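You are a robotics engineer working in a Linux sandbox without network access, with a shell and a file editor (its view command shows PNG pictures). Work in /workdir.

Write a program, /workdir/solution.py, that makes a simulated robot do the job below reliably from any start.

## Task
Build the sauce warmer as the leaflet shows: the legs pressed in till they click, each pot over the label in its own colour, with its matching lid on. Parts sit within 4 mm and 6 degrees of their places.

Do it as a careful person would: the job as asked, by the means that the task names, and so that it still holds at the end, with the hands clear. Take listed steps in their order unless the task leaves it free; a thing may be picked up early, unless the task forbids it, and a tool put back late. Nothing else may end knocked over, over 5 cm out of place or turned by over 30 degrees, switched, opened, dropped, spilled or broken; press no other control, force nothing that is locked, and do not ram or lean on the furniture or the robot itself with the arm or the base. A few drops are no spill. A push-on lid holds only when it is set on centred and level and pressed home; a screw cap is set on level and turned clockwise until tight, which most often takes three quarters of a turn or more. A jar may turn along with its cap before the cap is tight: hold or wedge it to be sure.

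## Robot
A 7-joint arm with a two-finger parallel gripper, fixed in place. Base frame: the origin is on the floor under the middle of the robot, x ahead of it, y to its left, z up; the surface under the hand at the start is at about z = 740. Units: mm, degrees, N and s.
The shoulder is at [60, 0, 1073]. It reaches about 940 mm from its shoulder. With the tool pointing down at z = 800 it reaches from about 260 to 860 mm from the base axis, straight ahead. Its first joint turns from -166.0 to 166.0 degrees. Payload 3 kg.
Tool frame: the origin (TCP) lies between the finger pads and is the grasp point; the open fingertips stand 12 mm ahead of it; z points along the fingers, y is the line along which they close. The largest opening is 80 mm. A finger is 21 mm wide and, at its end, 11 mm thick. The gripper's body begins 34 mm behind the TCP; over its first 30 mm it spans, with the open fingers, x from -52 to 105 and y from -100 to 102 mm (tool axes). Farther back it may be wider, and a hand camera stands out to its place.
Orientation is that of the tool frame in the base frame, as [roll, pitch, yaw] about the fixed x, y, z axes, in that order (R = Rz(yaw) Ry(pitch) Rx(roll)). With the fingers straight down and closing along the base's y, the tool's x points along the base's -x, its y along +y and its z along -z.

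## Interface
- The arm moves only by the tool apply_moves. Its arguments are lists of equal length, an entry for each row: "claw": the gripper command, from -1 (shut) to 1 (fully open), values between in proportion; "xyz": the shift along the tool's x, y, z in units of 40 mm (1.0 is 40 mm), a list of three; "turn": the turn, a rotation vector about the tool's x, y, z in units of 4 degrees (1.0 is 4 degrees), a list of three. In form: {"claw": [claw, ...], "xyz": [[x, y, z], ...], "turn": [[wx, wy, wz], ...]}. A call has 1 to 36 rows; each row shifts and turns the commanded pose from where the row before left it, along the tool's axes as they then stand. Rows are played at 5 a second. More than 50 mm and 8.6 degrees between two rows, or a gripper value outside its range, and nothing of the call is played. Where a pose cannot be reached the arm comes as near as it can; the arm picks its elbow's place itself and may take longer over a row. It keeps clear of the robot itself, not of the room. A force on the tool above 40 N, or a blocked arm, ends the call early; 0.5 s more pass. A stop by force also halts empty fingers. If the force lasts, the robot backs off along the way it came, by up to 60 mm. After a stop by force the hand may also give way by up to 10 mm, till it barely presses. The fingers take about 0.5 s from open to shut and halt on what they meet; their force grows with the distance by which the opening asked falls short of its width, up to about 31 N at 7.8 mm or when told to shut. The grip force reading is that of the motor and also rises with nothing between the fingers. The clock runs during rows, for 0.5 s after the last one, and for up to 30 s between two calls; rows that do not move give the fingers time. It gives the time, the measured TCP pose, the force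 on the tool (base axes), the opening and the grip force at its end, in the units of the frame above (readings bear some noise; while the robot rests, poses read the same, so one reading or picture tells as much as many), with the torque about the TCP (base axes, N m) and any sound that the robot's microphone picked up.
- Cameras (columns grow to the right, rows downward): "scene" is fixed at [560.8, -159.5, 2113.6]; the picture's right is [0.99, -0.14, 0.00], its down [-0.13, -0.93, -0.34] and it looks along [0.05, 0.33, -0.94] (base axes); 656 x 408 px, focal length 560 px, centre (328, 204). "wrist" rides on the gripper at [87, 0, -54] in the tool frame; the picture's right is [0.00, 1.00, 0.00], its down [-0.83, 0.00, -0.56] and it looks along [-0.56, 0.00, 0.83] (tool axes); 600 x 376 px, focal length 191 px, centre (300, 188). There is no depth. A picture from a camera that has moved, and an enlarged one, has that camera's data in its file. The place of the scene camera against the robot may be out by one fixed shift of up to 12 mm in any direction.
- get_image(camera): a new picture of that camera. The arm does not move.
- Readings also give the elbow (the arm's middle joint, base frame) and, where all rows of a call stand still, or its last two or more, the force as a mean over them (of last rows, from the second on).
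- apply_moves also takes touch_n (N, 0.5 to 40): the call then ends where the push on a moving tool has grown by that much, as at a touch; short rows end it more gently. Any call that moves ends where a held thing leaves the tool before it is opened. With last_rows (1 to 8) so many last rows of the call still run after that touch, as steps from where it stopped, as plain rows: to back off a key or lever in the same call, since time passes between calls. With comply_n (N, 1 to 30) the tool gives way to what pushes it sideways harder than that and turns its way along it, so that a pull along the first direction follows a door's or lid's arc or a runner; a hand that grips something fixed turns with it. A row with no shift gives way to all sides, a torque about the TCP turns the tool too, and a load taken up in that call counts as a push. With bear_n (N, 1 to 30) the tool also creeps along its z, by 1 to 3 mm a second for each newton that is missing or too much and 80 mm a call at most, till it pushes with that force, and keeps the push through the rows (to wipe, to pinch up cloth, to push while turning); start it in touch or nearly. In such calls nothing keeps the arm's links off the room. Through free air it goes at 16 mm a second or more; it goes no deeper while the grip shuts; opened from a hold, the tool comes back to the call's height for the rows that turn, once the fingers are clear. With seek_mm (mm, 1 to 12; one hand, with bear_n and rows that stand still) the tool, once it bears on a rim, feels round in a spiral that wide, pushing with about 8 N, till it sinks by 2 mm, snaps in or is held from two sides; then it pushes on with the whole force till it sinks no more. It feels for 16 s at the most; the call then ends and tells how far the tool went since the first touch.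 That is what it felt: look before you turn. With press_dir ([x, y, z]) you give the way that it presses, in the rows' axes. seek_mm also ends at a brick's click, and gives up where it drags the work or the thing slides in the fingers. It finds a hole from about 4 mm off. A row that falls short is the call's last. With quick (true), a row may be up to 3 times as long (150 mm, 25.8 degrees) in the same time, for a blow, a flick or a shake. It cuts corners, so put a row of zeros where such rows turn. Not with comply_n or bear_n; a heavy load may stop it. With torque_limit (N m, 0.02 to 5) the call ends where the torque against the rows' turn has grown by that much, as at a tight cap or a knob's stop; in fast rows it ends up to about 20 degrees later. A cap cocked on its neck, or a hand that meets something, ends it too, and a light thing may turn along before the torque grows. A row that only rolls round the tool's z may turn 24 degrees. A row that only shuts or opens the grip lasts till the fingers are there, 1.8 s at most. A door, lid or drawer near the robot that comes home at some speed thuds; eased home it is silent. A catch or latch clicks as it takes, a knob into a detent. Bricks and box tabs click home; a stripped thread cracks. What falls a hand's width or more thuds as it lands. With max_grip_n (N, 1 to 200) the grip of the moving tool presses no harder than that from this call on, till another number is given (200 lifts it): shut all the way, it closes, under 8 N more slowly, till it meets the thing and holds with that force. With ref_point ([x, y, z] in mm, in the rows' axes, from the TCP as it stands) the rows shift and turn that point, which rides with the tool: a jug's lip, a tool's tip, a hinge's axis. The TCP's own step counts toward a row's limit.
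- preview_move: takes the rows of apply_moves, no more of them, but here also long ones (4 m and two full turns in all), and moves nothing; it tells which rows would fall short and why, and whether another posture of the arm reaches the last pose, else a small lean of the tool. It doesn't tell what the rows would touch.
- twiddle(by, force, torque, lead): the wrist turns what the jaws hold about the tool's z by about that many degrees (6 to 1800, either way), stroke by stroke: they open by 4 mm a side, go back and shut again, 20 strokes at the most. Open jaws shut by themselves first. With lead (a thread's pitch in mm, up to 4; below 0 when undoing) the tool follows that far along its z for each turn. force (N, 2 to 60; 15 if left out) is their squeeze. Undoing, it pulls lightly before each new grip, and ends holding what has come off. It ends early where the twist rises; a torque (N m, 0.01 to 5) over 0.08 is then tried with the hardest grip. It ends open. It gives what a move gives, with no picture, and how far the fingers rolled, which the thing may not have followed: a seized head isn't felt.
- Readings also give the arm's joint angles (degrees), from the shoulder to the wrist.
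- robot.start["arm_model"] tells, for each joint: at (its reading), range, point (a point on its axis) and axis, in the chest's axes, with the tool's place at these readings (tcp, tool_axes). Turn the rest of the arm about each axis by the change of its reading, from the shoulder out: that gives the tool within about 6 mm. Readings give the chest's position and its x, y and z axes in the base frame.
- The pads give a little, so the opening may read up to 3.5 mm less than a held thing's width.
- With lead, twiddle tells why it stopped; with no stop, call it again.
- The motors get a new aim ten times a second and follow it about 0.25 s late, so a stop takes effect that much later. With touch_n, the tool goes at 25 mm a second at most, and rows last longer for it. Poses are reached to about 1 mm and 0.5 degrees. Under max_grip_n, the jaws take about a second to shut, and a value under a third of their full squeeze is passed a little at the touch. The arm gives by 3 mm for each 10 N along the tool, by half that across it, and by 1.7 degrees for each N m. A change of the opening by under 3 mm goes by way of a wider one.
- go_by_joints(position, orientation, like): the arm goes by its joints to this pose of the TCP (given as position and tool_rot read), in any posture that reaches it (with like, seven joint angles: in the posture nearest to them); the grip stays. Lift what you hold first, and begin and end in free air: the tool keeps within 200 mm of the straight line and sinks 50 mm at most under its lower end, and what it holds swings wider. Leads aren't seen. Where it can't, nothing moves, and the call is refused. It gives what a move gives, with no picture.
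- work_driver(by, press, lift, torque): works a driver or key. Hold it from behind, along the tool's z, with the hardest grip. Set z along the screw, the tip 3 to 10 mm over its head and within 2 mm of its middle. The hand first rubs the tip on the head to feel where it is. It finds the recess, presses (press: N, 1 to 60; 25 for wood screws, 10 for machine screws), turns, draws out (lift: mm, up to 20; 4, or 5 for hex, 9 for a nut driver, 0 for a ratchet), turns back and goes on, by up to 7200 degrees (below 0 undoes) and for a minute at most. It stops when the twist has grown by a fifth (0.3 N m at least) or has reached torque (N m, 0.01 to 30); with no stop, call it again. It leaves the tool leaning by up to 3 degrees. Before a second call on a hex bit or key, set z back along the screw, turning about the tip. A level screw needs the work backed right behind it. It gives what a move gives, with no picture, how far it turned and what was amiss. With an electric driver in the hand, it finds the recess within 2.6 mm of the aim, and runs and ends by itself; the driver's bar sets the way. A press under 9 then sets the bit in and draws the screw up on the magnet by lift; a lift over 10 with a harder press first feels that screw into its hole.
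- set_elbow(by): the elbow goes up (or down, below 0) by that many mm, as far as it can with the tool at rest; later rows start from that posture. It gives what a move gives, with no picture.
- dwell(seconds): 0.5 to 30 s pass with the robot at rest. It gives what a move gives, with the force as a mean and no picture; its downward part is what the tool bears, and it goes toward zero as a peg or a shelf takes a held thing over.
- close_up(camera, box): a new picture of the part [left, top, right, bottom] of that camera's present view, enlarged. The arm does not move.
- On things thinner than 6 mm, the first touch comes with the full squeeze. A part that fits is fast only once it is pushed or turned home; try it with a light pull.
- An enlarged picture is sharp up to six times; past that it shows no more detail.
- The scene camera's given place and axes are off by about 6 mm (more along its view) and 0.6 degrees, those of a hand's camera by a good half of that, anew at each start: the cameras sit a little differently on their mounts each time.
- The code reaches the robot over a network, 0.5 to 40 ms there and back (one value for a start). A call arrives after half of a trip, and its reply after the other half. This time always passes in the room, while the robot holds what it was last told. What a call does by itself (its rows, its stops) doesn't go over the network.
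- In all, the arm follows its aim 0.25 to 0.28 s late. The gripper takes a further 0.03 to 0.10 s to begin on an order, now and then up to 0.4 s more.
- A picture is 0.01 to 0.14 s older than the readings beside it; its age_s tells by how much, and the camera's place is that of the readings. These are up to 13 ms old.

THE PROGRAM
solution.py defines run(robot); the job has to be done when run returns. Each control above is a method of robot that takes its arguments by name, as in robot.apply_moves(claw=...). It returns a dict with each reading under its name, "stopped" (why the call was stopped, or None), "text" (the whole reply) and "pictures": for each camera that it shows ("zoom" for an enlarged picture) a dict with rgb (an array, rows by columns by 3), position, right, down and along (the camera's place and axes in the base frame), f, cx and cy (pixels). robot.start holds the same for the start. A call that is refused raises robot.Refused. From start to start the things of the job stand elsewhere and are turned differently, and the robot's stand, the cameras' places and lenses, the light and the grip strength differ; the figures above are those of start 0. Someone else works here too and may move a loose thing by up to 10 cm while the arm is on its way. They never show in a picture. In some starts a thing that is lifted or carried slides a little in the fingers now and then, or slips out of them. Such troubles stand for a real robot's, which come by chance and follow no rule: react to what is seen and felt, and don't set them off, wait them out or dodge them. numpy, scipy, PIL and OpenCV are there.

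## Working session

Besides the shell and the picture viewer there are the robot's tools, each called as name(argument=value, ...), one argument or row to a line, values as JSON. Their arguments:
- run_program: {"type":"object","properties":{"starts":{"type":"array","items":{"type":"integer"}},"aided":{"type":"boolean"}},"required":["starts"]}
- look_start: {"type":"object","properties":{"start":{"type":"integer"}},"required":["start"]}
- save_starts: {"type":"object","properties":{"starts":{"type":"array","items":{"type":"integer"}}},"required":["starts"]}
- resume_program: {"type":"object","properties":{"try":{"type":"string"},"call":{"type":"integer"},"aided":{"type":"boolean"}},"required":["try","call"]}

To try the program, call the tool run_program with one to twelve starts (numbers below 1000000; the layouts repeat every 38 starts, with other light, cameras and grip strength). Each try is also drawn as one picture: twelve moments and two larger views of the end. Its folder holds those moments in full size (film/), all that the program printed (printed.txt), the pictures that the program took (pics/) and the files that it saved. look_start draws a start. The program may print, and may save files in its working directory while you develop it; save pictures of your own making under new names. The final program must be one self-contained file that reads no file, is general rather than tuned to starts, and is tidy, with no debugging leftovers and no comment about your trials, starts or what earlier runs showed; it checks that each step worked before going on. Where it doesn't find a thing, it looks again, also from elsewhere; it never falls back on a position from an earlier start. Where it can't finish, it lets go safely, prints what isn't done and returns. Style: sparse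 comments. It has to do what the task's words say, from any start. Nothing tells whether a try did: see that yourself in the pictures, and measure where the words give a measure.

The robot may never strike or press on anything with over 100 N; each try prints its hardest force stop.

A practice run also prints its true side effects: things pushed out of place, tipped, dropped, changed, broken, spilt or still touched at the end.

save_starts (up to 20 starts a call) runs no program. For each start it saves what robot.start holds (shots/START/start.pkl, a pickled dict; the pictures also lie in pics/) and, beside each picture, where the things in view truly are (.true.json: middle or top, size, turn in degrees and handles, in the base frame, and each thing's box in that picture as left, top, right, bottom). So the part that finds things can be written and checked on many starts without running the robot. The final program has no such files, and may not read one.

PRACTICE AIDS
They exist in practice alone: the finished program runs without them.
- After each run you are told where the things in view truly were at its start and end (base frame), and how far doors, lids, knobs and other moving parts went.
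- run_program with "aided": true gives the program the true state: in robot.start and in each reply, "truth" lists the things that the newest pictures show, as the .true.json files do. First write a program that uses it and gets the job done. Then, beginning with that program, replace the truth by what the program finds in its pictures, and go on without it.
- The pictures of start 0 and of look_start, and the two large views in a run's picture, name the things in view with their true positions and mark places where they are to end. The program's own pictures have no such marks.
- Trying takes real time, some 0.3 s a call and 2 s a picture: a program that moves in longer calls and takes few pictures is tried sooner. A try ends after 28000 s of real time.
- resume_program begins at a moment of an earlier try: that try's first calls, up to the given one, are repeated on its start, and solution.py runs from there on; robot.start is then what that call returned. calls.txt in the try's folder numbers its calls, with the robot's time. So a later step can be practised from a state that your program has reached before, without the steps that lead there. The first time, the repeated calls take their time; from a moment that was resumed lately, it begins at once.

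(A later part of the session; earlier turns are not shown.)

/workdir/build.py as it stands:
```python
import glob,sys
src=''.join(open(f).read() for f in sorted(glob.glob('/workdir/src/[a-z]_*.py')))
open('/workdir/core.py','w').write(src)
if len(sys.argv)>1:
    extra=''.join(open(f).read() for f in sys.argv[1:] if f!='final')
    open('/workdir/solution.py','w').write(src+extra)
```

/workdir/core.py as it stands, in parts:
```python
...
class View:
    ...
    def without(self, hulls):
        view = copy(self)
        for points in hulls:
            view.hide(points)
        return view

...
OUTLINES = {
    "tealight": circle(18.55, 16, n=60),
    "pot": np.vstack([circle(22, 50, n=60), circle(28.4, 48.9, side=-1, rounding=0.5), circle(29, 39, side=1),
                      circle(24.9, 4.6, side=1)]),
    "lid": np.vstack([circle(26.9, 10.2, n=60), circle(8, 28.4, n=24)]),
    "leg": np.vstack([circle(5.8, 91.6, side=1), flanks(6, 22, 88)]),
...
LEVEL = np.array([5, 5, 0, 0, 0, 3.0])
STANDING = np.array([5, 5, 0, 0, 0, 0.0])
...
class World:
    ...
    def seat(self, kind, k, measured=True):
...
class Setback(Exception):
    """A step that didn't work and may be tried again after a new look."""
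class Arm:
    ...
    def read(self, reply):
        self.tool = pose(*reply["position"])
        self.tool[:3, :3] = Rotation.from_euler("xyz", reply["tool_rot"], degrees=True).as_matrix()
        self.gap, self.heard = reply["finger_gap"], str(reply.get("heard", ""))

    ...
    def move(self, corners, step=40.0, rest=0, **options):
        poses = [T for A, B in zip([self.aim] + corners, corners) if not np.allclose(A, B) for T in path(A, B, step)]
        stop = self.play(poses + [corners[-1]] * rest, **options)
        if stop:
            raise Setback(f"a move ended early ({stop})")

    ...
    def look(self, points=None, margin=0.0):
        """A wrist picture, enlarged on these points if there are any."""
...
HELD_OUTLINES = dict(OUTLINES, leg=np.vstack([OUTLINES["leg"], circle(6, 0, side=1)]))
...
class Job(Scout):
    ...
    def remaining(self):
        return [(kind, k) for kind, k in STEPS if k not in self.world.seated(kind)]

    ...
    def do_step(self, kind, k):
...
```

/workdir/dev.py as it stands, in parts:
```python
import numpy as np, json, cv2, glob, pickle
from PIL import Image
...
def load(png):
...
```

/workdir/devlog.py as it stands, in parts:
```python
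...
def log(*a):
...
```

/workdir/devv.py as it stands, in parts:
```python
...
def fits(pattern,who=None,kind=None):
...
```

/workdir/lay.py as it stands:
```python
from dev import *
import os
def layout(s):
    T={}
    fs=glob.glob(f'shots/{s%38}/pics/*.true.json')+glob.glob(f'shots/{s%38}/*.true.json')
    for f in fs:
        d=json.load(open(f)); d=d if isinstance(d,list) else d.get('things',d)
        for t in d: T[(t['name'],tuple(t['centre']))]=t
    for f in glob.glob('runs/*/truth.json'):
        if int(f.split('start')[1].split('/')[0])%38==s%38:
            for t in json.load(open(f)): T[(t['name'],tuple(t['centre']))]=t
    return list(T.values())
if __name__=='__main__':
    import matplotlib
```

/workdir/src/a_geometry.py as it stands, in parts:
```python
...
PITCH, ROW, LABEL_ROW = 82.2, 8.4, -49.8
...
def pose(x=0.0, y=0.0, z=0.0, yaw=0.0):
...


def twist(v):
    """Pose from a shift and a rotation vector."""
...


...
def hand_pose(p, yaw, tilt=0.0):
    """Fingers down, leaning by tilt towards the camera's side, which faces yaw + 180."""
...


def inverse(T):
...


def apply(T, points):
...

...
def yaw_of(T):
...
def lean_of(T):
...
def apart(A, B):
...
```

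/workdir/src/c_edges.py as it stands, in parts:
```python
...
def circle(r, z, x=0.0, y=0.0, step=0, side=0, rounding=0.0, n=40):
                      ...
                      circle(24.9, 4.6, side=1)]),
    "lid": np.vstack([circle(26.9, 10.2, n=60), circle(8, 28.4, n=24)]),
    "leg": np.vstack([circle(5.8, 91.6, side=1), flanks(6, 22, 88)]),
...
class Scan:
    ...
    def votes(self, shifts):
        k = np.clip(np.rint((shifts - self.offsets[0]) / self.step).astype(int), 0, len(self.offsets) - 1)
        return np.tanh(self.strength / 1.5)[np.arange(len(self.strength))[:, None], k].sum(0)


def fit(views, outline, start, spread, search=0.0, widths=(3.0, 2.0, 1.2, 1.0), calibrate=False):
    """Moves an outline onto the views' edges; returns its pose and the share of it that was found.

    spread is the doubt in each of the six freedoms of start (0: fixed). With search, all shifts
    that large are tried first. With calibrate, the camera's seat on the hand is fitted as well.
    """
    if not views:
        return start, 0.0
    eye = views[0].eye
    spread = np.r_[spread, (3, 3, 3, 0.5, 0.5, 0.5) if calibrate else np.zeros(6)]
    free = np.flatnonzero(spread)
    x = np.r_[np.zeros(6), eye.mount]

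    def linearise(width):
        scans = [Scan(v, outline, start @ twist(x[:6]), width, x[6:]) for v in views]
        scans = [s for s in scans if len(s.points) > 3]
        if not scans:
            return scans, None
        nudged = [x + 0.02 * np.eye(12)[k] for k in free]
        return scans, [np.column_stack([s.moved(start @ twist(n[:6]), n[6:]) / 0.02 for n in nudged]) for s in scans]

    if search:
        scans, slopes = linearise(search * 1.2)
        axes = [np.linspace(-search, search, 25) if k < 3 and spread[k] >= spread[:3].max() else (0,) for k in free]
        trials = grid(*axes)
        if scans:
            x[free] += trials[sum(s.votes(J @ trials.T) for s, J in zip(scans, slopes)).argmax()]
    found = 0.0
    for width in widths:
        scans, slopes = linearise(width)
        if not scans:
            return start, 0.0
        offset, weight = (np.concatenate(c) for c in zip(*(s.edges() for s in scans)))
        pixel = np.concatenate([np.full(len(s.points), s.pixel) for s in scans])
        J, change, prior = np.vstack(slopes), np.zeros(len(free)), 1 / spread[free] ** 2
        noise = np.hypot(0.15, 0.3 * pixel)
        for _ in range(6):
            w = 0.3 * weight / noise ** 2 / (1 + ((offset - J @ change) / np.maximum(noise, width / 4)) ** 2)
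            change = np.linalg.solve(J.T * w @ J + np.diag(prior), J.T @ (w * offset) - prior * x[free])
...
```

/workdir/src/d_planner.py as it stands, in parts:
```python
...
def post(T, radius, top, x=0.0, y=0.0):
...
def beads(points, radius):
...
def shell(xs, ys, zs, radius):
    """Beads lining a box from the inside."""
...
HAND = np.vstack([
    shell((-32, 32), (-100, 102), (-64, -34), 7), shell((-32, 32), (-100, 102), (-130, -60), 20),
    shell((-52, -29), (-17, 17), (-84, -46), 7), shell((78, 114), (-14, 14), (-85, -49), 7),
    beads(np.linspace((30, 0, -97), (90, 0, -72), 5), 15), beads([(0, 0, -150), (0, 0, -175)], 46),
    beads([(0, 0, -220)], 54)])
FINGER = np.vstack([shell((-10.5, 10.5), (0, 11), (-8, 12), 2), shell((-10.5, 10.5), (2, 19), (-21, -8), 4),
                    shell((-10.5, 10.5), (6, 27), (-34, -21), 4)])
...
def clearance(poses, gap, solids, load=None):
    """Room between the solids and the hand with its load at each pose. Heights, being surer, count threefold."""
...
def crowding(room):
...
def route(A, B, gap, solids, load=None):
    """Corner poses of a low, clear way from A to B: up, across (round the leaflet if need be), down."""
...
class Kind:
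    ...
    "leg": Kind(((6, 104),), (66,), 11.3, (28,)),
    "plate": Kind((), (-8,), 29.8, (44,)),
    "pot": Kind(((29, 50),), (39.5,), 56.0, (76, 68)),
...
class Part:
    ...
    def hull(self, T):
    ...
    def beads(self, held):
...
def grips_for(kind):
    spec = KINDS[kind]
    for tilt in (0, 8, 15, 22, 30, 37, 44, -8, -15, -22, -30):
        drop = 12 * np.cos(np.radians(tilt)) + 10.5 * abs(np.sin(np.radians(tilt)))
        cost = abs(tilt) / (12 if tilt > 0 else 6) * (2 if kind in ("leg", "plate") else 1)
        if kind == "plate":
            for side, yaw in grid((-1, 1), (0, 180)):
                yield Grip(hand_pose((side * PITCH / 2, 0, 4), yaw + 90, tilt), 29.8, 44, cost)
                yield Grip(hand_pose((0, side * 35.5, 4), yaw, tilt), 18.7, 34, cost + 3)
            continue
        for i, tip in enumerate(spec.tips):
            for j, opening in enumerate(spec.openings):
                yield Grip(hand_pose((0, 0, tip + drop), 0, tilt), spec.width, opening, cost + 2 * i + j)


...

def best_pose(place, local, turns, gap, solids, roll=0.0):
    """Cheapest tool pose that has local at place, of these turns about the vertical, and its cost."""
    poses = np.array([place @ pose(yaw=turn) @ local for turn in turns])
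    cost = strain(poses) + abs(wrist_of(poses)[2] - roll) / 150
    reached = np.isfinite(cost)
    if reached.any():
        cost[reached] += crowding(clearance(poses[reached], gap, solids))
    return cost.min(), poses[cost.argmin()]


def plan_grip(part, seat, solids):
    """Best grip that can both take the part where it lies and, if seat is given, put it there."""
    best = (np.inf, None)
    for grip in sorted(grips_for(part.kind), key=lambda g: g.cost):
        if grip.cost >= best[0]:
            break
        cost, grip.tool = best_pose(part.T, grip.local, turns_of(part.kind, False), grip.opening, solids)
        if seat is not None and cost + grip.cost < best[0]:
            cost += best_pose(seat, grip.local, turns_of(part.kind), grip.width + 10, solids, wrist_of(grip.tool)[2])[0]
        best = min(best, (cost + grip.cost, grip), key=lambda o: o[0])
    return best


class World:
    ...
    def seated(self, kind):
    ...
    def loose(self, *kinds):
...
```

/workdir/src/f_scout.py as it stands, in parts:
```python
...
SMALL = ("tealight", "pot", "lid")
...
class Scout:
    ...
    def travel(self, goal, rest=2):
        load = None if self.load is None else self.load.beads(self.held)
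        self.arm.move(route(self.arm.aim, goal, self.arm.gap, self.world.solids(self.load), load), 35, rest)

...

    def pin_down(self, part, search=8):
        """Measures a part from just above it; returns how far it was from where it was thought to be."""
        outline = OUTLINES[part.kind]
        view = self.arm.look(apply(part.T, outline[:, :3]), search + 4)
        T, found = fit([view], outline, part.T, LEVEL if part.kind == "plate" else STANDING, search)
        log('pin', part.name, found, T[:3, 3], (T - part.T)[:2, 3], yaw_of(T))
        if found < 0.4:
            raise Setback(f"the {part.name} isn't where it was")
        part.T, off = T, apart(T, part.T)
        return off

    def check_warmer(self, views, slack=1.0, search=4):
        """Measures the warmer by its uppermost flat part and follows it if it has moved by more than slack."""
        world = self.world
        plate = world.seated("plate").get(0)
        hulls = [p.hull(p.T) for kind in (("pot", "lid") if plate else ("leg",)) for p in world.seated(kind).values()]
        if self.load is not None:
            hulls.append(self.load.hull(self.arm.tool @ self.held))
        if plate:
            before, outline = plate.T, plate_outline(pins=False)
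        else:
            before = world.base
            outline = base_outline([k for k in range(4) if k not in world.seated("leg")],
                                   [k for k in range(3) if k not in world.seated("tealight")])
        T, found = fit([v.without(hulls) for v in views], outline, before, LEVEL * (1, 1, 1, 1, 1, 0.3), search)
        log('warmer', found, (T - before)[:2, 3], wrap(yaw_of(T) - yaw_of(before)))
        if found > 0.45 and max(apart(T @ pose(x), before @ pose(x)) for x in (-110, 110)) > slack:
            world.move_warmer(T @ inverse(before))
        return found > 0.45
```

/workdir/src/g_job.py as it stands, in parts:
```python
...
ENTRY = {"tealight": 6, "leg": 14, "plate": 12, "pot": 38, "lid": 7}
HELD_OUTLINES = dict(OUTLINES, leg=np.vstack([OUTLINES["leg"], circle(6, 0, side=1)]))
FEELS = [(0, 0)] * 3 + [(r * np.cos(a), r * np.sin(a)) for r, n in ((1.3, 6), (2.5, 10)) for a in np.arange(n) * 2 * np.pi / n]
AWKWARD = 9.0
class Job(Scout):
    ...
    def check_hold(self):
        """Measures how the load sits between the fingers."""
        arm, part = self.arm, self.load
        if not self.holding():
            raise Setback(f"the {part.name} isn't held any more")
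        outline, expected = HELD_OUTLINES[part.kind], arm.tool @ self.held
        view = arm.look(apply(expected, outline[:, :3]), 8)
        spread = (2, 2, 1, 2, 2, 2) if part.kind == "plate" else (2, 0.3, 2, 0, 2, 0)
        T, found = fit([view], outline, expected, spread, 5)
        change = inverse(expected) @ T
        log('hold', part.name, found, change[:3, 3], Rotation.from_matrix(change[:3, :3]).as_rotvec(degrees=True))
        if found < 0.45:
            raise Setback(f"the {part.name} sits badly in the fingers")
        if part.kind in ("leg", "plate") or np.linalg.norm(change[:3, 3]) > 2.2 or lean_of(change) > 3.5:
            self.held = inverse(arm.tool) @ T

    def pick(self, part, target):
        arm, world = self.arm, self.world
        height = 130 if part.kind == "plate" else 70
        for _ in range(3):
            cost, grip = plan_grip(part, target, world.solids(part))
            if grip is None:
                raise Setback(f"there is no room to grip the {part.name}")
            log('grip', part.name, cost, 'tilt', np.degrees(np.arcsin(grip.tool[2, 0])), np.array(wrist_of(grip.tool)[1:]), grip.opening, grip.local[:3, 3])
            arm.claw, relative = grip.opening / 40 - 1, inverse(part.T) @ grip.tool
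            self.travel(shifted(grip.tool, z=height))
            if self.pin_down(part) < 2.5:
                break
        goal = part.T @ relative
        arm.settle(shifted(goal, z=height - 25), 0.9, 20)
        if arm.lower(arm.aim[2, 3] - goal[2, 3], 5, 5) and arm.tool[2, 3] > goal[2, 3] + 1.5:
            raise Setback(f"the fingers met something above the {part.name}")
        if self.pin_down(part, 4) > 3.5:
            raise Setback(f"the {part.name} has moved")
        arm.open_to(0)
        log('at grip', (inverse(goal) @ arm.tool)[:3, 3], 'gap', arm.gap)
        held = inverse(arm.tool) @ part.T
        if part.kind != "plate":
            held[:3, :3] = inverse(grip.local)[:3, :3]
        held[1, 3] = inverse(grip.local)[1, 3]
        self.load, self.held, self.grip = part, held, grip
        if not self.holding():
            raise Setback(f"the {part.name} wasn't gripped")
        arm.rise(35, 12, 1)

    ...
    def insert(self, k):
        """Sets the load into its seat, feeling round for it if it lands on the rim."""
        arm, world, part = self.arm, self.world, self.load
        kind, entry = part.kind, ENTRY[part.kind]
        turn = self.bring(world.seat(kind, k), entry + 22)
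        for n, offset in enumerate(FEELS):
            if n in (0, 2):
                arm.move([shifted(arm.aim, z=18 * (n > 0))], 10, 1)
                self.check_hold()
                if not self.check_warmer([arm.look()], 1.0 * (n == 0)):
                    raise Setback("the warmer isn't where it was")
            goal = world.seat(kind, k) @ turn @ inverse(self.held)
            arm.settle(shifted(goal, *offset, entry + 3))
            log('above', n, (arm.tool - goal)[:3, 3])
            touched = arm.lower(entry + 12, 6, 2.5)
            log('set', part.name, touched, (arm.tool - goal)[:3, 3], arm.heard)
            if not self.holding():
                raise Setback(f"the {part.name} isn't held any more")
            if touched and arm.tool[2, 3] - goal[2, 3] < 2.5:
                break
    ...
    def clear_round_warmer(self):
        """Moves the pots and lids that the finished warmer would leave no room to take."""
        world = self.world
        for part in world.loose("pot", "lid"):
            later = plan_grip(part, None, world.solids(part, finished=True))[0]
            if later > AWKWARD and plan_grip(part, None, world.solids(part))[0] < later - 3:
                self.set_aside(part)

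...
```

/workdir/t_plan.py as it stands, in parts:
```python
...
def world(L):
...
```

View /workdir/tmp/h.png

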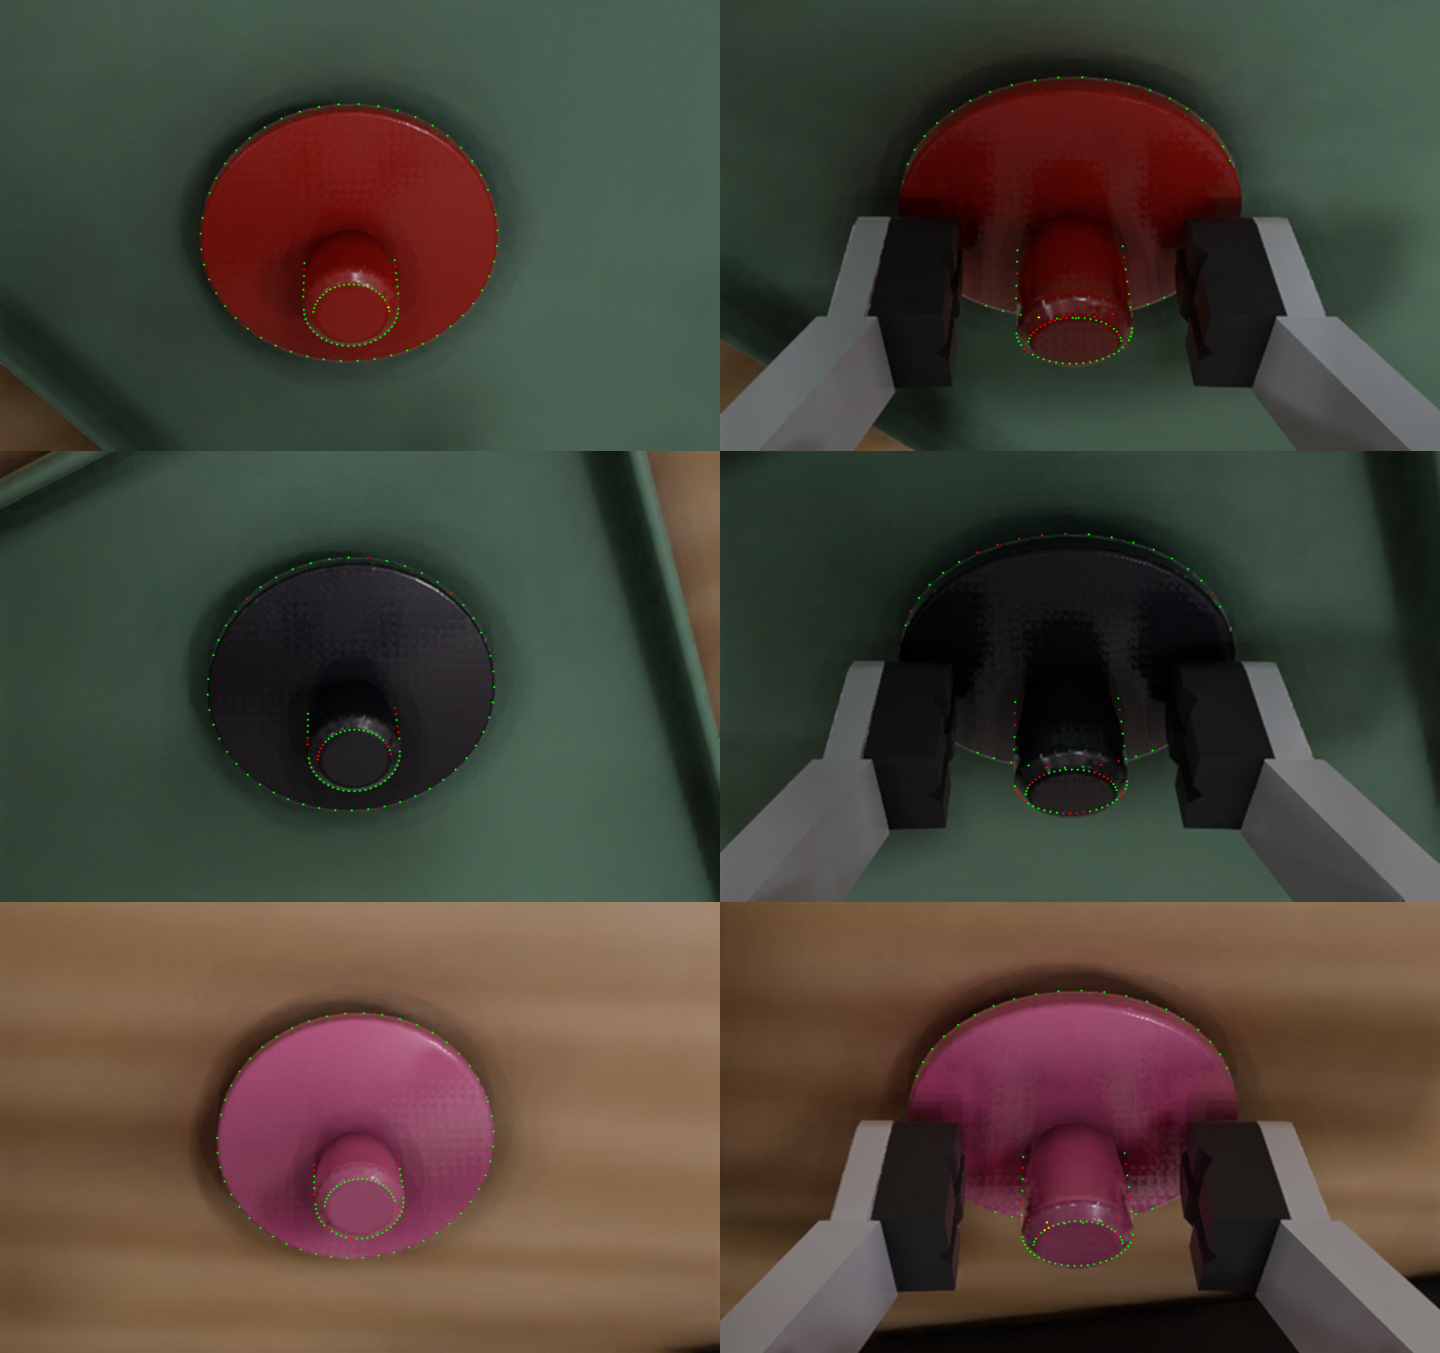

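```bash
cd /workdir && python3 - <<'E'
def sub(f,a,b,n=1):
    s=open(f).read(); assert s.count(a)>=1,(f,a); open(f,'w').write(s.replace(a,b,n))
sub('src/c_edges.py','''    "lid": np.vstack([circle(26.9, 10.2, n=60), circle(8, 28.4, n=24)]),''',
'''    "lid": np.vstack([circle(26.9, 10.4, side=-1, n=60), circle(26.8, 7.1, side=1, n=60), circle(6.3, 30.5, n=20),
                      circle(7.9, 28.8, side=-1, n=20)]),''')
s=open('src/c_edges.py').read()
a=s.index('    if search:'); b=s.index('    found = 0.0')
s=s[:a]+'''    if search:
        box = spread * search / spread[:3].max()
        scans, slopes = linearise(1.2 * search + 0.7 * np.radians(box[3:6].max()) * abs(outline[:, :3]).max())
        dice, best = np.random.default_rng(0), np.zeros((1, len(free)))
        for scale in (1.0, 0.3, 0.2, 0.1, 0.05) if scans else ():
            trials = np.repeat(best, 200 * len(free) ** 2 // len(best), 0)
            trials = np.clip(trials + scale * box[free] * dice.uniform(-1, 1, trials.shape), -box[free], box[free])
            best = trials[np.argsort(-sum(s.votes(J @ trials.T) for s, J in zip(scans, slopes)))[:40]]
        x[free] += best[0]
'''+s[b:]
s=s.replace('''        k = np.clip(np.rint((shifts - self.offsets[0]) / self.step).astype(int), 0, len(self.offsets) - 1)
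        return np.tanh(self.strength / 1.5)[np.arange(len(self.strength))[:, None], k].sum(0)''',
'''        k = np.clip(np.rint((shifts - self.offsets[0]) / self.step).astype(int), -1, len(self.offsets))
        return np.pad(np.tanh(self.strength / 1.5), ((0, 0), (0, 1)))[np.arange(len(k))[:, None], k].sum(0)''')
s=s.replace('''With search, all shifts
    that large are tried first.''','''With search, shifts up to
    that size, and turns in proportion, are tried first.''')
open('src/c_edges.py','w').write(s)
sub('src/d_planner.py','''    shell((-32, 32), (-100, 102), (-64, -34), 7), shell((-32, 32), (-100, 102), (-130, -60), 20),
    shell((-52, -29), (-17, 17), (-84, -46), 7), shell((78, 114), (-14, 14), (-85, -49), 7),
''','''    shell((-35, 38), (-100, 102), (-52, -34), 8), shell((-52, 50), (-100, 102), (-90, -42), 14),
    shell((-52, 50), (-100, 102), (-130, -80), 22), shell((78, 114), (-16, 16), (-85, -49), 7),
''')
E
python3 build.py; cat > t_hold.py <<'E'
from devv import *
import time,sys
rng=np.random.default_rng(1)
def hold(f,start):
    k=f['kind']; o=HELD_OUTLINES[k].copy(); V=f['V']
    pivot=(inverse(start)@V[0].tool)[:3,3]*((1,1,1) if k=='plate' else (0,0,1)); o[:,:3]-=pivot
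    best=(None,0)
    for search in (2,9):
        spread=(3,3,3,1.2,1.2,0.8) if k=='plate' else (2,0.3,3,0,4,0)
        best=max(best,fit(V,o,start@pose(*pivot),spread,search,(3,2,2,1.2,1)),key=lambda r:r[1]-0.03*(search>2))
        if best[1]>.85: break
    return best[0]@pose(*-pivot),best[1]
res={}
t=time.time()
for f in fits('runs/017_*','check_hold'):
    k=f['kind']
    if len(res.get(k,[]))>=24: continue
    T0,s0=hold(f,f['start']); c=inverse(f['start'])@T0
    print(f['run'][-2:],f['n'],k,round(s0,2),c[:3,3],Rotation.from_matrix(c[:3,:3]).as_rotvec(degrees=True),end=' | ')
    for i in range(3):
        tool=f['V'][0].tool; 
        d=np.array([rng.uniform(-3,3),0,rng.uniform(-8,0),0,rng.uniform(-8,8),0]) if k!='plate' else np.array([rng.uniform(-3,3),0,rng.uniform(-8,0),rng.uniform(-2,2),rng.uniform(-3,3),0])
        T,s=hold(f,tool@twist(d)@inverse(tool)@T0); e=np.linalg.norm(T[:3,3]-T0[:3,3]); res.setdefault(k,[]).append(e); print(f'{s:.2f}/{e:.1f}',end=' ')
    print()
print(time.time()-t)
E
python3 t_hold.py
```

```text
76 35 tealight 0.94 [-1.   -0.31  0.8 ] [-0.   -0.98  0.  ] | 0.97/0.9 0.97/3.0 0.97/2.9 
76 52 tealight 0.94 [-2.03 -0.03  0.97] [-0.   -1.17 -0.  ] | 0.94/0.3 0.94/0.6 0.92/1.7 
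76 71 tealight 0.71 [ 1.22 -0.25 -0.9 ] [-0.   -2.13 -0.  ] | 0.68/1.0 0.71/1.3 0.76/2.6 
77 36 tealight 0.97 [-0.41 -0.4  -0.96] [ 0. -2. -0.] | 0.97/2.0 0.97/1.9 0.97/2.4 
77 54 tealight 0.92 [-0.27 -0.3   0.7 ] [ 0.   -1.98  0.  ] | 0.69/3.0 0.95/0.4 0.71/5.6 
77 72 tealight 0.92 [-0.48 -0.33  1.52] [-0.   -2.52 -0.  ] | 0.92/0.9 0.92/0.4 0.92/1.4 
77 96 leg 0.84 [ 0.96 -0.48  0.34] [-0.   -0.02  0.  ] | 0.62/4.5 0.84/0.8 0.66/4.3 
77 114 leg 1.0 [-0.34 -0.67  0.96] [-0.   -0.41 -0.  ] | 0.99/1.3 0.84/4.3 0.85/6.2 
77 137 leg 0.89 [-0.4  -0.13 -0.48] [ 0.    0.16 -0.  ] | 0.73/5.5 0.72/3.8 0.66/7.1 
77 155 leg 0.95 [-0.11 -0.48  0.94] [ 0.   -0.37  0.  ] | 0.95/0.3 0.95/1.9 0.95/0.3 
77 172 plate 0.92 [ 0.33 -2.04  0.57] [ 0.14  0.1  -0.25] | 0.92/0.0 0.92/0.0 0.92/0.0 
77 185 plate 0.91 [ 0.03  0.42 -0.18] [ 0.04  0.   -0.02] | 0.91/0.0 0.91/0.0 0.91/0.0 
77 221 pot 0.8 [-0.3  -0.78  0.8 ] [ 0.    0.02 -0.  ] | 0.82/0.0 0.82/0.0 0.82/0.0 
77 241 pot 0.8 [-0.51 -0.14  0.7 ] [-0.  -0.3 -0. ] | 0.57/2.7 0.53/2.8 0.57/2.7 
77 261 pot 0.9 [-0.56 -0.45  0.01] [0.  0.2 0. ] | 0.91/0.0 0.90/0.0 0.91/0.0 
77 279 lid 0.86 [ 0.2 -0.7 -0.3] [ 0.   -0.77  0.  ] | 0.66/10.2 0.85/0.1 0.58/9.5 
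77 300 lid 0.76 [-0.47 -0.38  0.34] [-0.  -0.3 -0. ] | 0.72/0.1 0.74/0.2 0.74/0.0 
77 319 lid 0.74 [-0.06 -0.15  0.45] [-0.   -0.37  0.  ] | 0.75/0.1 0.80/0.1 0.75/0.1 
78 36 tealight 1.0 [-1.19 -0.32  0.7 ] [-0.   -1.25 -0.  ] | 1.00/0.2 1.00/0.5 0.97/0.1 
78 53 tealight 1.0 [-1.53 -0.26  0.66] [-0.   -1.21 -0.  ] | 1.00/0.8 1.00/1.9 1.00/2.9 
78 90 leg 0.88 [-0.23 -0.23  1.55] [-0.   -0.67  0.  ] | 0.88/2.5 0.88/1.0 0.88/0.8 
78 109 leg 0.84 [0.51 0.09 0.63] [-0.   -0.21  0.  ] | 0.84/0.6 0.84/0.1 0.84/0.1 
78 127 leg 1.0 [-0.16 -0.24  0.8 ] [-0.   -0.52  0.  ] | 1.00/1.2 1.00/0.2 0.99/0.6 
78 145 leg 0.74 [-0.35 -0.29  0.26] [-0.   0.4  0. ] | 0.74/0.8 0.60/1.9 0.60/2.1 
78 164 plate 0.87 [0.61 0.65 0.19] [-0.09  0.13  0.18] | 0.87/0.0 0.87/0.0 0.87/0.0 
78 181 pot 0.94 [0.3  0.59 0.44] [-0.  -0.1 -0. ] | 0.94/0.5 0.96/0.9 0.94/0.4 
78 199 pot 0.9 [-1.28  0.01  0.61] [-0.    0.23  0.  ] | 0.90/0.0 0.90/0.0 0.90/0.0 
78 215 pot 0.91 [-0.92 -0.24  0.73] [-0.    0.01  0.  ] | 0.92/0.0 0.91/0.0 0.92/0.0 
78 249 lid 0.82 [-0.45  0.    0.05] [-0.    1.08 -0.  ] | 0.64/4.1 0.63/4.4 0.81/0.5 
78 267 lid 0.79 [-0.96 -0.15 -0.51] [ 0.    2.86 -0.  ] | 0.75/1.0 0.67/5.8 0.79/0.0 
78 285 lid 0.82 [ 1.19 -0.3  -0.28] [-0.    1.57 -0.  ] | 0.53/4.9 0.80/0.0 0.82/0.0 
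79 158 plate 0.93 [-0.23 -1.01 -5.83] [ 0.21 -1.42  0.03] | 0.93/0.0 0.93/0.0 0.93/0.0 
79 171 plate 0.92 [ 2.18  3.85 -4.31] [-0.87 -0.49 -0.83] | 0.92/0.0 0.92/0.0 0.92/0.0 
79 202 plate 0.92 [-0.4  -0.97  0.61] [-0.06 -0.13  0.11] | 0.92/0.0 0.92/0.0 0.92/0.0 
79 220 pot 0.89 [-0.87  0.45  0.59] [ 0.   -0.09 -0.  ] | 0.58/2.9 0.66/2.7 0.65/2.8 
79 240 pot 0.86 [-1.03  0.31  0.12] [ 0.   -0.15  0.  ] | 0.61/2.1 0.60/2.1 0.60/2.1 
79 278 lid 0.86 [1.02 0.37 0.82] [-0.   -0.19 -0.  ] | 0.58/5.2 0.80/0.2 0.77/0.9 
79 338 lid 0.84 [-0.63  0.71  0.87] [-0.   -0.35  0.  ] | 0.81/0.1 0.63/2.1 0.57/4.0 
80 164 plate 0.93 [-0.39  0.26 -0.08] [ 0.06  0.1  -0.11] | 0.93/0.0 0.93/0.0 0.93/0.0 
81 162 plate 0.89 [-0.56 -1.37 -0.09] [0.13 0.04 0.48] | 0.88/0.0 0.89/0.0 0.88/0.0 
29.936031103134155
```

```bash
cd /workdir && cat > t_hold.py <<'E'
from devv import *
import time,sys
H=dict(HELD_OUTLINES); 
def hold(f,start,mode):
    k=f['kind']; o=H[k].copy(); V=f['V']
    if k=='tealight' and mode[0]: o=np.vstack([o,circle(18.5,0.2,side=1)])
    pivot=(inverse(start)@V[0].tool)[:3,3]*((1,1,1) if k=='plate' else (0,0,1)); o[:,:3]-=pivot
    best=(None,-1)
    for drop in (0,3,6,9):
        T,s=fit(V,o,start@pose(*pivot)@pose(z=-drop),mode[1],mode[2],mode[3])
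        if s-0.004*drop>best[1]: best=(T,s-0.004*drop)
    return best[0]@pose(*-pivot),best[1]
F=[f for f in fits('runs/017_*','check_hold') if f['kind']!='plate']
for mode in ((0,(1,0.3,1,0,3,0),2.5,(1.5,1.2,1,1)),(1,(0.7,0.3,1,0,2.5,0),2.5,(1.5,1.2,1,1)),(1,(0.5,0.3,1,0,1.5,0),3,(2,1.5,1.2,1,1))):
  rng=np.random.default_rng(1); res={}; zero={}
  t=time.time()
  for f in F:
    k=f['kind']
    if len(res.get(k,[]))>=24: continue
    T0,s0=hold(f,f['start'],mode); c=inverse(f['start'])@T0; zero.setdefault(k,[]).append(np.r_[c[:3,3],Rotation.from_matrix(c[:3,:3]).as_rotvec(degrees=True)[1],s0])
    for i in range(2):
        tool=f['V'][0].tool; 
        d=np.array([rng.uniform(-1,1),0,rng.uniform(-8,0),0,rng.uniform(-5,5),0])
        T,s=hold(f,tool@twist(d)@inverse(tool)@T0,mode); e=np.linalg.norm(T[:3,3]-T0[:3,3]); res.setdefault(k,[]).append(e)
  print(mode,time.time()-t)
  for k in res: print(k,'zero',np.mean(zero[k],0),np.std(zero[k],0),'err',np.percentile(res[k],[50,75,90,100]))
E
python3 t_hold.py
```

```text
(0, (1, 0.3, 1, 0, 3, 0), 2.5, (1.5, 1.2, 1, 1)) 33.921953201293945
tealight zero [ 0.17 -0.17 -0.14 -2.06  0.93] [0.82 0.17 0.6  0.59 0.08] err [1.94 2.63 3.33 4.64]
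leg zero [-0.45 -0.24 -0.    0.41  0.87] [1.02 0.28 0.59 1.14 0.13] err [ 0.81  1.47  8.77 11.8 ]
pot zero [-0.32  0.1   0.39 -0.1   0.88] [0.67 0.41 0.26 0.3  0.05] err [0.06 0.11 0.15 0.83]
lid zero [ 0.36  0.09  0.16 -0.17  0.81] [0.81 0.43 0.4  1.23 0.04] err [0.19 0.38 0.93 2.09]
(1, (0.7, 0.3, 1, 0, 2.5, 0), 2.5, (1.5, 1.2, 1, 1)) 21.251282930374146
tealight zero [ 0.37 -0.17 -0.2  -2.03  0.89] [0.47 0.17 0.66 0.22 0.05] err [0.3  0.49 0.68 1.08]
leg zero [-0.48 -0.24  0.06  0.35  0.87] [1.13 0.28 0.53 0.92 0.13] err [ 0.54  1.    3.76 10.43]
pot zero [-0.32  0.1   0.39 -0.1   0.88] [0.65 0.41 0.25 0.28 0.05] err [ 0.07  0.11  0.2  11.23]
lid zero [ 0.37  0.1   0.13 -0.17  0.82] [0.79 0.42 0.4  1.23 0.04] err [0.28 0.53 0.76 2.34]
(1, (0.5, 0.3, 1, 0, 1.5, 0), 3, (2, 1.5, 1.2, 1, 1)) 22.27841544151306
tealight zero [ 0.44 -0.17 -0.25 -2.02  0.88] [0.44 0.18 0.67 0.23 0.06] err [0.31 0.5  0.8  1.53]
leg zero [ 0.02 -0.24  0.21 -0.02  0.9 ] [0.35 0.28 0.46 0.21 0.08] err [0.39 0.7  2.3  5.51]
pot zero [-0.32  0.1   0.38 -0.08  0.88] [0.6  0.41 0.25 0.23 0.05] err [ 0.1   0.2   0.31 11.54]
lid zero [ 0.35  0.1   0.17 -0.18  0.82] [0.7  0.43 0.42 1.09 0.03] err [0.37 0.76 1.21 1.96]
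```

```bash
cd /workdir && python3 - <<'E'
def sub(f,a,b,n=1):
    s=open(f).read(); assert s.count(a)>=1,(f,a); open(f,'w').write(s.replace(a,b,n))
def cut(f,a,b,new):
    s=open(f).read(); i=s.index(a); j=s.index(b,i); open(f,'w').write(s[:i]+new+s[j:])
cut('src/g_job.py','        outline, expected = HELD_OUTLINES','    def pick','''        outline, expected = HELD_OUTLINES[part.kind].copy(), arm.tool @ self.held
        view = arm.look(apply(expected, outline[:, :3]), 9)
        pivot = self.grip.local[:3, 3]
        outline[:, :3] -= pivot
        spread = (2, 2, 2, 1.5, 1.5, 0.8) if part.kind == "plate" else (0.5, 0.3, 1, 0, 1.5, 0)
        fits = [(*fit([view], outline, expected @ pose(*pivot) @ pose(z=-drop), spread, 3, (2, 1.5, 1.2, 1, 1)), drop)
                for drop in (0, 3, 6, 9)]
        T, found, _ = max(fits, key=lambda f: f[1] - 0.005 * f[2])
        T = T @ pose(*-pivot)
        change = inverse(expected) @ T
        log('hold', part.name, found, change[:3, 3], Rotation.from_matrix(change[:3, :3]).as_rotvec(degrees=True))
        if found < 0.45:
            raise Setback(f"the {part.name} sits badly in the fingers")
        if part.kind in ("leg", "plate") or np.linalg.norm(change[:3, 3]) > 2.2 or lean_of(change) > 4:
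            self.held = inverse(arm.tool) @ T

    def check_support(self, kind, k, slack):
        if kind == "lid":
            self.pin_down(self.world.seated("pot")[k], 3, slack)
        elif not self.check_warmer([self.arm.look()], slack):
            raise Setback("the warmer isn't where it was")

''')
sub('src/g_job.py','''                if not self.check_warmer([arm.look()], 1.0 * (n == 0)):
                    raise Setback("the warmer isn't where it was")
''','''                self.check_support(kind, k, 1.0 * (n == 0))
''')
sub('src/g_job.py','''HELD_OUTLINES = dict(OUTLINES, leg=np.vstack([OUTLINES["leg"], circle(6, 0, side=1)]))''',
'''HELD_OUTLINES = dict(OUTLINES, leg=np.vstack([OUTLINES["leg"], circle(6, 0, side=1)]),
                     tealight=np.vstack([OUTLINES["tealight"], circle(18.5, 0.2, side=1)]))''')
sub('src/g_job.py','if later > AWKWARD and plan_grip(part, None, world.solids(part))[0] < later - 3:','if later > 4 and plan_grip(part, None, world.solids(part))[0] < later - 2.5:')
cut('src/f_scout.py','    def pin_down','    def check_warmer','''    def load_hull(self):
        return [] if self.load is None else [self.load.hull(self.arm.tool @ self.held)]

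    def pin_down(self, part, search=8, slack=0.0):
        """Measures a part from just above it; returns how far it was from where it was thought to be."""
        outline = OUTLINES[part.kind]
        view = self.arm.look(apply(part.T, outline[:, :3]), search + 4).without(self.load_hull())
        T, found = fit([view], outline, part.T, LEVEL if part.kind == "plate" else STANDING, search)
        log('pin', part.name, found, T[:3, 3], (T - part.T)[:2, 3], yaw_of(T))
        if found < 0.4:
            raise Setback(f"the {part.name} isn't where it was")
        off = apart(T, part.T)
        if off > slack:
            part.T = T
        return off

''')
sub('src/f_scout.py','''        if self.load is not None:
            hulls.append(self.load.hull(self.arm.tool @ self.held))
''','''        hulls += self.load_hull()
''')
sub('src/f_scout.py','''        self.arm.move(route(self.arm.aim, goal, self.arm.gap, self.world.solids(self.load), load), 35, rest)''',
'''        berths = [post(p.T, 75, p.solids()[-1][6]) for p in self.world.loose(*SMALL) if p is not self.load]
        solids = np.vstack([self.world.solids(self.load)] + berths)
        self.arm.move(route(self.arm.aim, goal, self.arm.gap, solids, load), 35, rest)''')
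sub('src/d_planner.py','''hand_pose((side * PITCH / 2, 0, 4), yaw + 90, tilt)''','''hand_pose((side * PITCH / 2, 0, spec.tips[0] + drop), yaw + 90, tilt)''')
sub('src/d_planner.py','''hand_pose((0, side * 35.5, 4), yaw, tilt)''','''hand_pose((0, side * 35.5, spec.tips[0] + drop), yaw, tilt)''')
sub('src/d_planner.py','Kind((), (-8,), 29.8','Kind((), (-10,), 29.8')
sub('src/d_planner.py','''def best_pose(place, local, turns, gap, solids, roll=0.0):''','''def best_pose(place, local, turns, gap, solids, roll=0.0, extra=None):''')
sub('src/d_planner.py','''crowding(clearance(poses[reached], gap, solids))''','''crowding(clearance(poses[reached], gap, solids, extra))''')
sub('src/d_planner.py','''grip.opening, solids)
''','''grip.opening, solids, extra=SIGHT)
''')
sub('src/d_planner.py','''FINGER = ''','''SIGHT = beads(np.linspace((80, 0, -50), (30, 0, -14), 5), 8)
FINGER = ''')
E
python3 build.py devlog.py; cat t_plan.py; cat > t_hold.py <<'E'
from devv import *
rng=np.random.default_rng(1)
def hold(f,start):
    k=f['kind']; o=HELD_OUTLINES[k].copy(); V=f['V']
    pivot=(inverse(f['start'])@V[0].tool)[:3,3]; o[:,:3]-=pivot
    T,s=max((fit(V,o,start@pose(*pivot)@pose(z=-drop),(2, 2, 2, 1.5, 1.5, 0.8),3,(2,1.5,1.2,1,1)) for drop in (0,3,6,9)),key=lambda r:r[1])
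    return T@pose(*-pivot),s
for f in fits('runs/017_*','check_hold','plate'):
    T0,s0=hold(f,f['start']); c=inverse(f['start'])@T0
    print(f['run'][-2:],f['n'],round(s0,2),c[:3,3],Rotation.from_matrix(c[:3,:3]).as_rotvec(degrees=True),end=' | ')
    for i in range(4):
        tool=f['V'][0].tool; 
        d=np.array([rng.uniform(-2,2),0,rng.uniform(-8,0),rng.uniform(-2,2),rng.uniform(-3,3),0])
        T,s=hold(f,tool@twist(d)@inverse(tool)@T0); e=np.linalg.norm(T[:3,3]-T0[:3,3]); print(f'{s:.2f}/{e:.1f}',end=' ')
    print()
E
python3 t_hold.py
```

```text
from core import *
from lay import layout
import time,sys,json
def world(L):
    w=World()
    for t in L:
        n=t['name']; T=pose(*t['centre'][:2],t['foot_top_z'][0],t['yaw'])
        if 'base' in n: w.base=shifted(T,z=22)
        elif 'tray' in n: w.trays.append(T)
        elif 'leaflet' in n: w.leaflet=T@pose(0,-96.5)
        else:
            k='plate' if 'plate' in n else 'leg' if 'leg' in n else 'lid' if 'lid' in n else 'pot' if 'pot' in n else 'tealight'
            p=Part(k,n.split()[0] if k in('pot','lid') else '',T)
            if not any(apart(q.T,T)<5 for q in w.parts): w.parts.append(p)
    return w
if __name__=='__main__':
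  for s in range(38):
    w=world(layout(s)); o=[]; t0=time.time()
    if w.leaflet is None:
        pl=w.every('plate')[0].T; yaw=wrap(yaw_of(pl)-azimuth(w.base[:3,3]),-90)%180; 
    for kind in ('tealight','leg','plate','pot','lid'):
        for k,p in enumerate(w.every(kind)):
            if p.colour: k=COLOURS.index(p.colour)
            seat=w.seat(kind,k); S=w.solids(p)
            c,g=plan_grip(p,seat,S)
            if g is None: o.append(f'{kind[:3]}:NONE')
            elif c>3.5:
                tilt=np.degrees(np.arcsin(g.tool[2,0]))
                o.append(f'{kind[:3]}:{c:.1f} t{tilt:.0f} c{clearance(g.tool[None],g.opening,S)[0]:.0f} r{apart(p.T,pose(60)):.0f}')
            p.T=seat; p.seat=k
    print(s,'L' if w.leaflet is not None else '-',' | '.join(o),f'{time.time()-t0:.0f}s')
77 172 0.92 [ 0.33 -2.04  0.57] [ 0.14  0.1  -0.25] | 0.92/0.0 0.92/0.0 0.92/0.0 0.92/0.0 
77 185 0.91 [ 0.03  0.42 -0.18] [ 0.04  0.   -0.02] | 0.91/0.0 0.91/0.0 0.91/0.0 0.91/0.0 
78 164 0.87 [0.59 0.65 0.19] [-0.09  0.12  0.17] | 0.87/0.0 0.87/0.0 0.87/0.0 0.87/0.0 
79 158 0.94 [-0.23 -1.   -5.83] [ 0.21 -1.42  0.03] | 0.94/0.0 0.94/0.0 0.94/0.0 0.94/0.0 
79 171 0.92 [ 2.17  3.85 -4.31] [-0.87 -0.48 -0.83] | 0.92/0.0 0.92/0.0 0.92/0.0 0.92/0.0 
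79 202 0.92 [-0.4  -0.96  0.61] [-0.06 -0.12  0.11] | 0.92/0.0 0.92/0.0 0.92/0.0 0.92/0.0 
80 164 0.93 [-0.39  0.26 -0.07] [ 0.06  0.1  -0.11] | 0.93/0.0 0.93/0.0 0.93/0.0 0.93/0.0 
81 162 0.88 [-0.57 -1.38 -0.09] [0.13 0.03 0.47] | 0.89/0.0 0.89/0.0 0.89/0.0 0.89/0.0 
```

```bash
cd /workdir && cat > t_dry.py <<'E'
from core import *
import core,sys,time
from t_plan import world,layout
class FC:
    def __init__(s,c):
        st=np.arange(0,1321,3.); s.xy=np.stack(np.meshgrid(st,st),-1)+c-660
    def response(s,*a): return (np.linalg.norm(s.xy-(60,0),axis=-1)>330)*1.
class Dry(Job):
    def __init__(s,w): s.world=w; s.chart=FC(w.base[:2,3]); s.o=[]
    def pick(s,part,target):
        S=s.world.solids(part); c,g=plan_grip(part,target,S)
        if g is None: raise Setback('no grip '+part.name)
        if c>3.5: s.o.append(f'{part.name}:{c:.1f} t{np.degrees(np.arcsin(g.tool[2,0])):.0f} c{clearance(g.tool[None],g.opening,S,SIGHT)[0]:.0f} r{apart(part.T,pose(60)):.0f}')
        s.load=part
    def put_down(s,spot): s.o.append(f'[{s.load.name} aside {apart(spot,s.load.T):.0f}]'); s.load.T=spot
    def insert(s,k): s.load.T=s.world.seat(s.load.kind,k); s.load.seat=k
for n in (map(int,sys.argv[1:]) if len(sys.argv)>1 else range(38)):
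    w0=world(layout(n)); w0.parts=[p for p in w0.parts if p.T is not None]; j=Dry(w0); t=time.time()
    try:
        while j.remaining(): j.do_step(*j.remaining()[0])
    except Setback as e: j.o.append('FAIL '+str(e))
    print(n,'L' if w0.leaflet is not None else '-',' | '.join(j.o),f'{time.time()-t:.0f}s',flush=True)
E
sed -i 's/    w=World()/    w=World(); w.parts=[]/' t_plan.py; (python3 t_dry.py $(seq 0 18) > tmp/d1.txt & python3 t_dry.py $(seq 19 37) > tmp/d2.txt; wait); cat tmp/d1.txt tmp/d2.txt
```

```text
0 L black pot:5.7 t37 c30 r868 | pink pot:4.4 t22 c30 r835 24s
1 -  11s
2 L red pot:6.1 t44 c30 r872 40s
3 -  11s
4 -  11s
5 -  15s
6 L plate:3.8 t-8 c30 r821 32s
7 - tealight:5.9 t-0 c3 r720 | black pot:4.7 t30 c30 r844 | red lid:3.5 t30 c19 r841 19s
8 L [black pot aside 202] | tealight:4.6 t37 c25 r855 42s
9 - tealight:4.6 t8 c12 r811 12s
10 -  9s
11 L  27s
12 -  11s
13 -  10s
14 -  13s
15 - tealight:3.7 t8 c7 r731 | FAIL no tealight was found 6s
16 - FAIL no leg was found 5s
17 L  36s
18 - tealight:4.0 t8 c12 r796 | red lid:3.9 t30 c30 r850 11s
19 -  10s
20 - tealight:7.5 t22 c4 r447 | black pot:4.3 t22 c30 r834 19s
21 L tealight:6.6 t37 c11 r867 | tealight:17.1 t44 c1 r872 44s
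22 -  12s
23 - red pot:3.8 t8 c9 r750 | black pot:5.2 t30 c30 r856 12s
24 L black pot:7.5 t44 c11 r882 | red lid:3.6 t30 c16 r843 28s
25 -  12s
26 L black pot:5.6 t37 c30 r866 31s
27 - red pot:4.1 t15 c30 r813 8s
28 -  7s
29 L  41s
30 -  8s
31 - red pot:6.0 t44 c18 r871 7s
32 - red pot:4.9 t30 c30 r853 7s
33 - black pot:5.2 t30 c30 r856 11s
34 L black pot:4.3 t-8 c16 r806 | pink pot:4.4 t22 c30 r829 25s
35 L tealight:3.5 t22 c25 r832 38s
36 -  9s
37 - black pot:4.3 t22 c30 r829 12s
```

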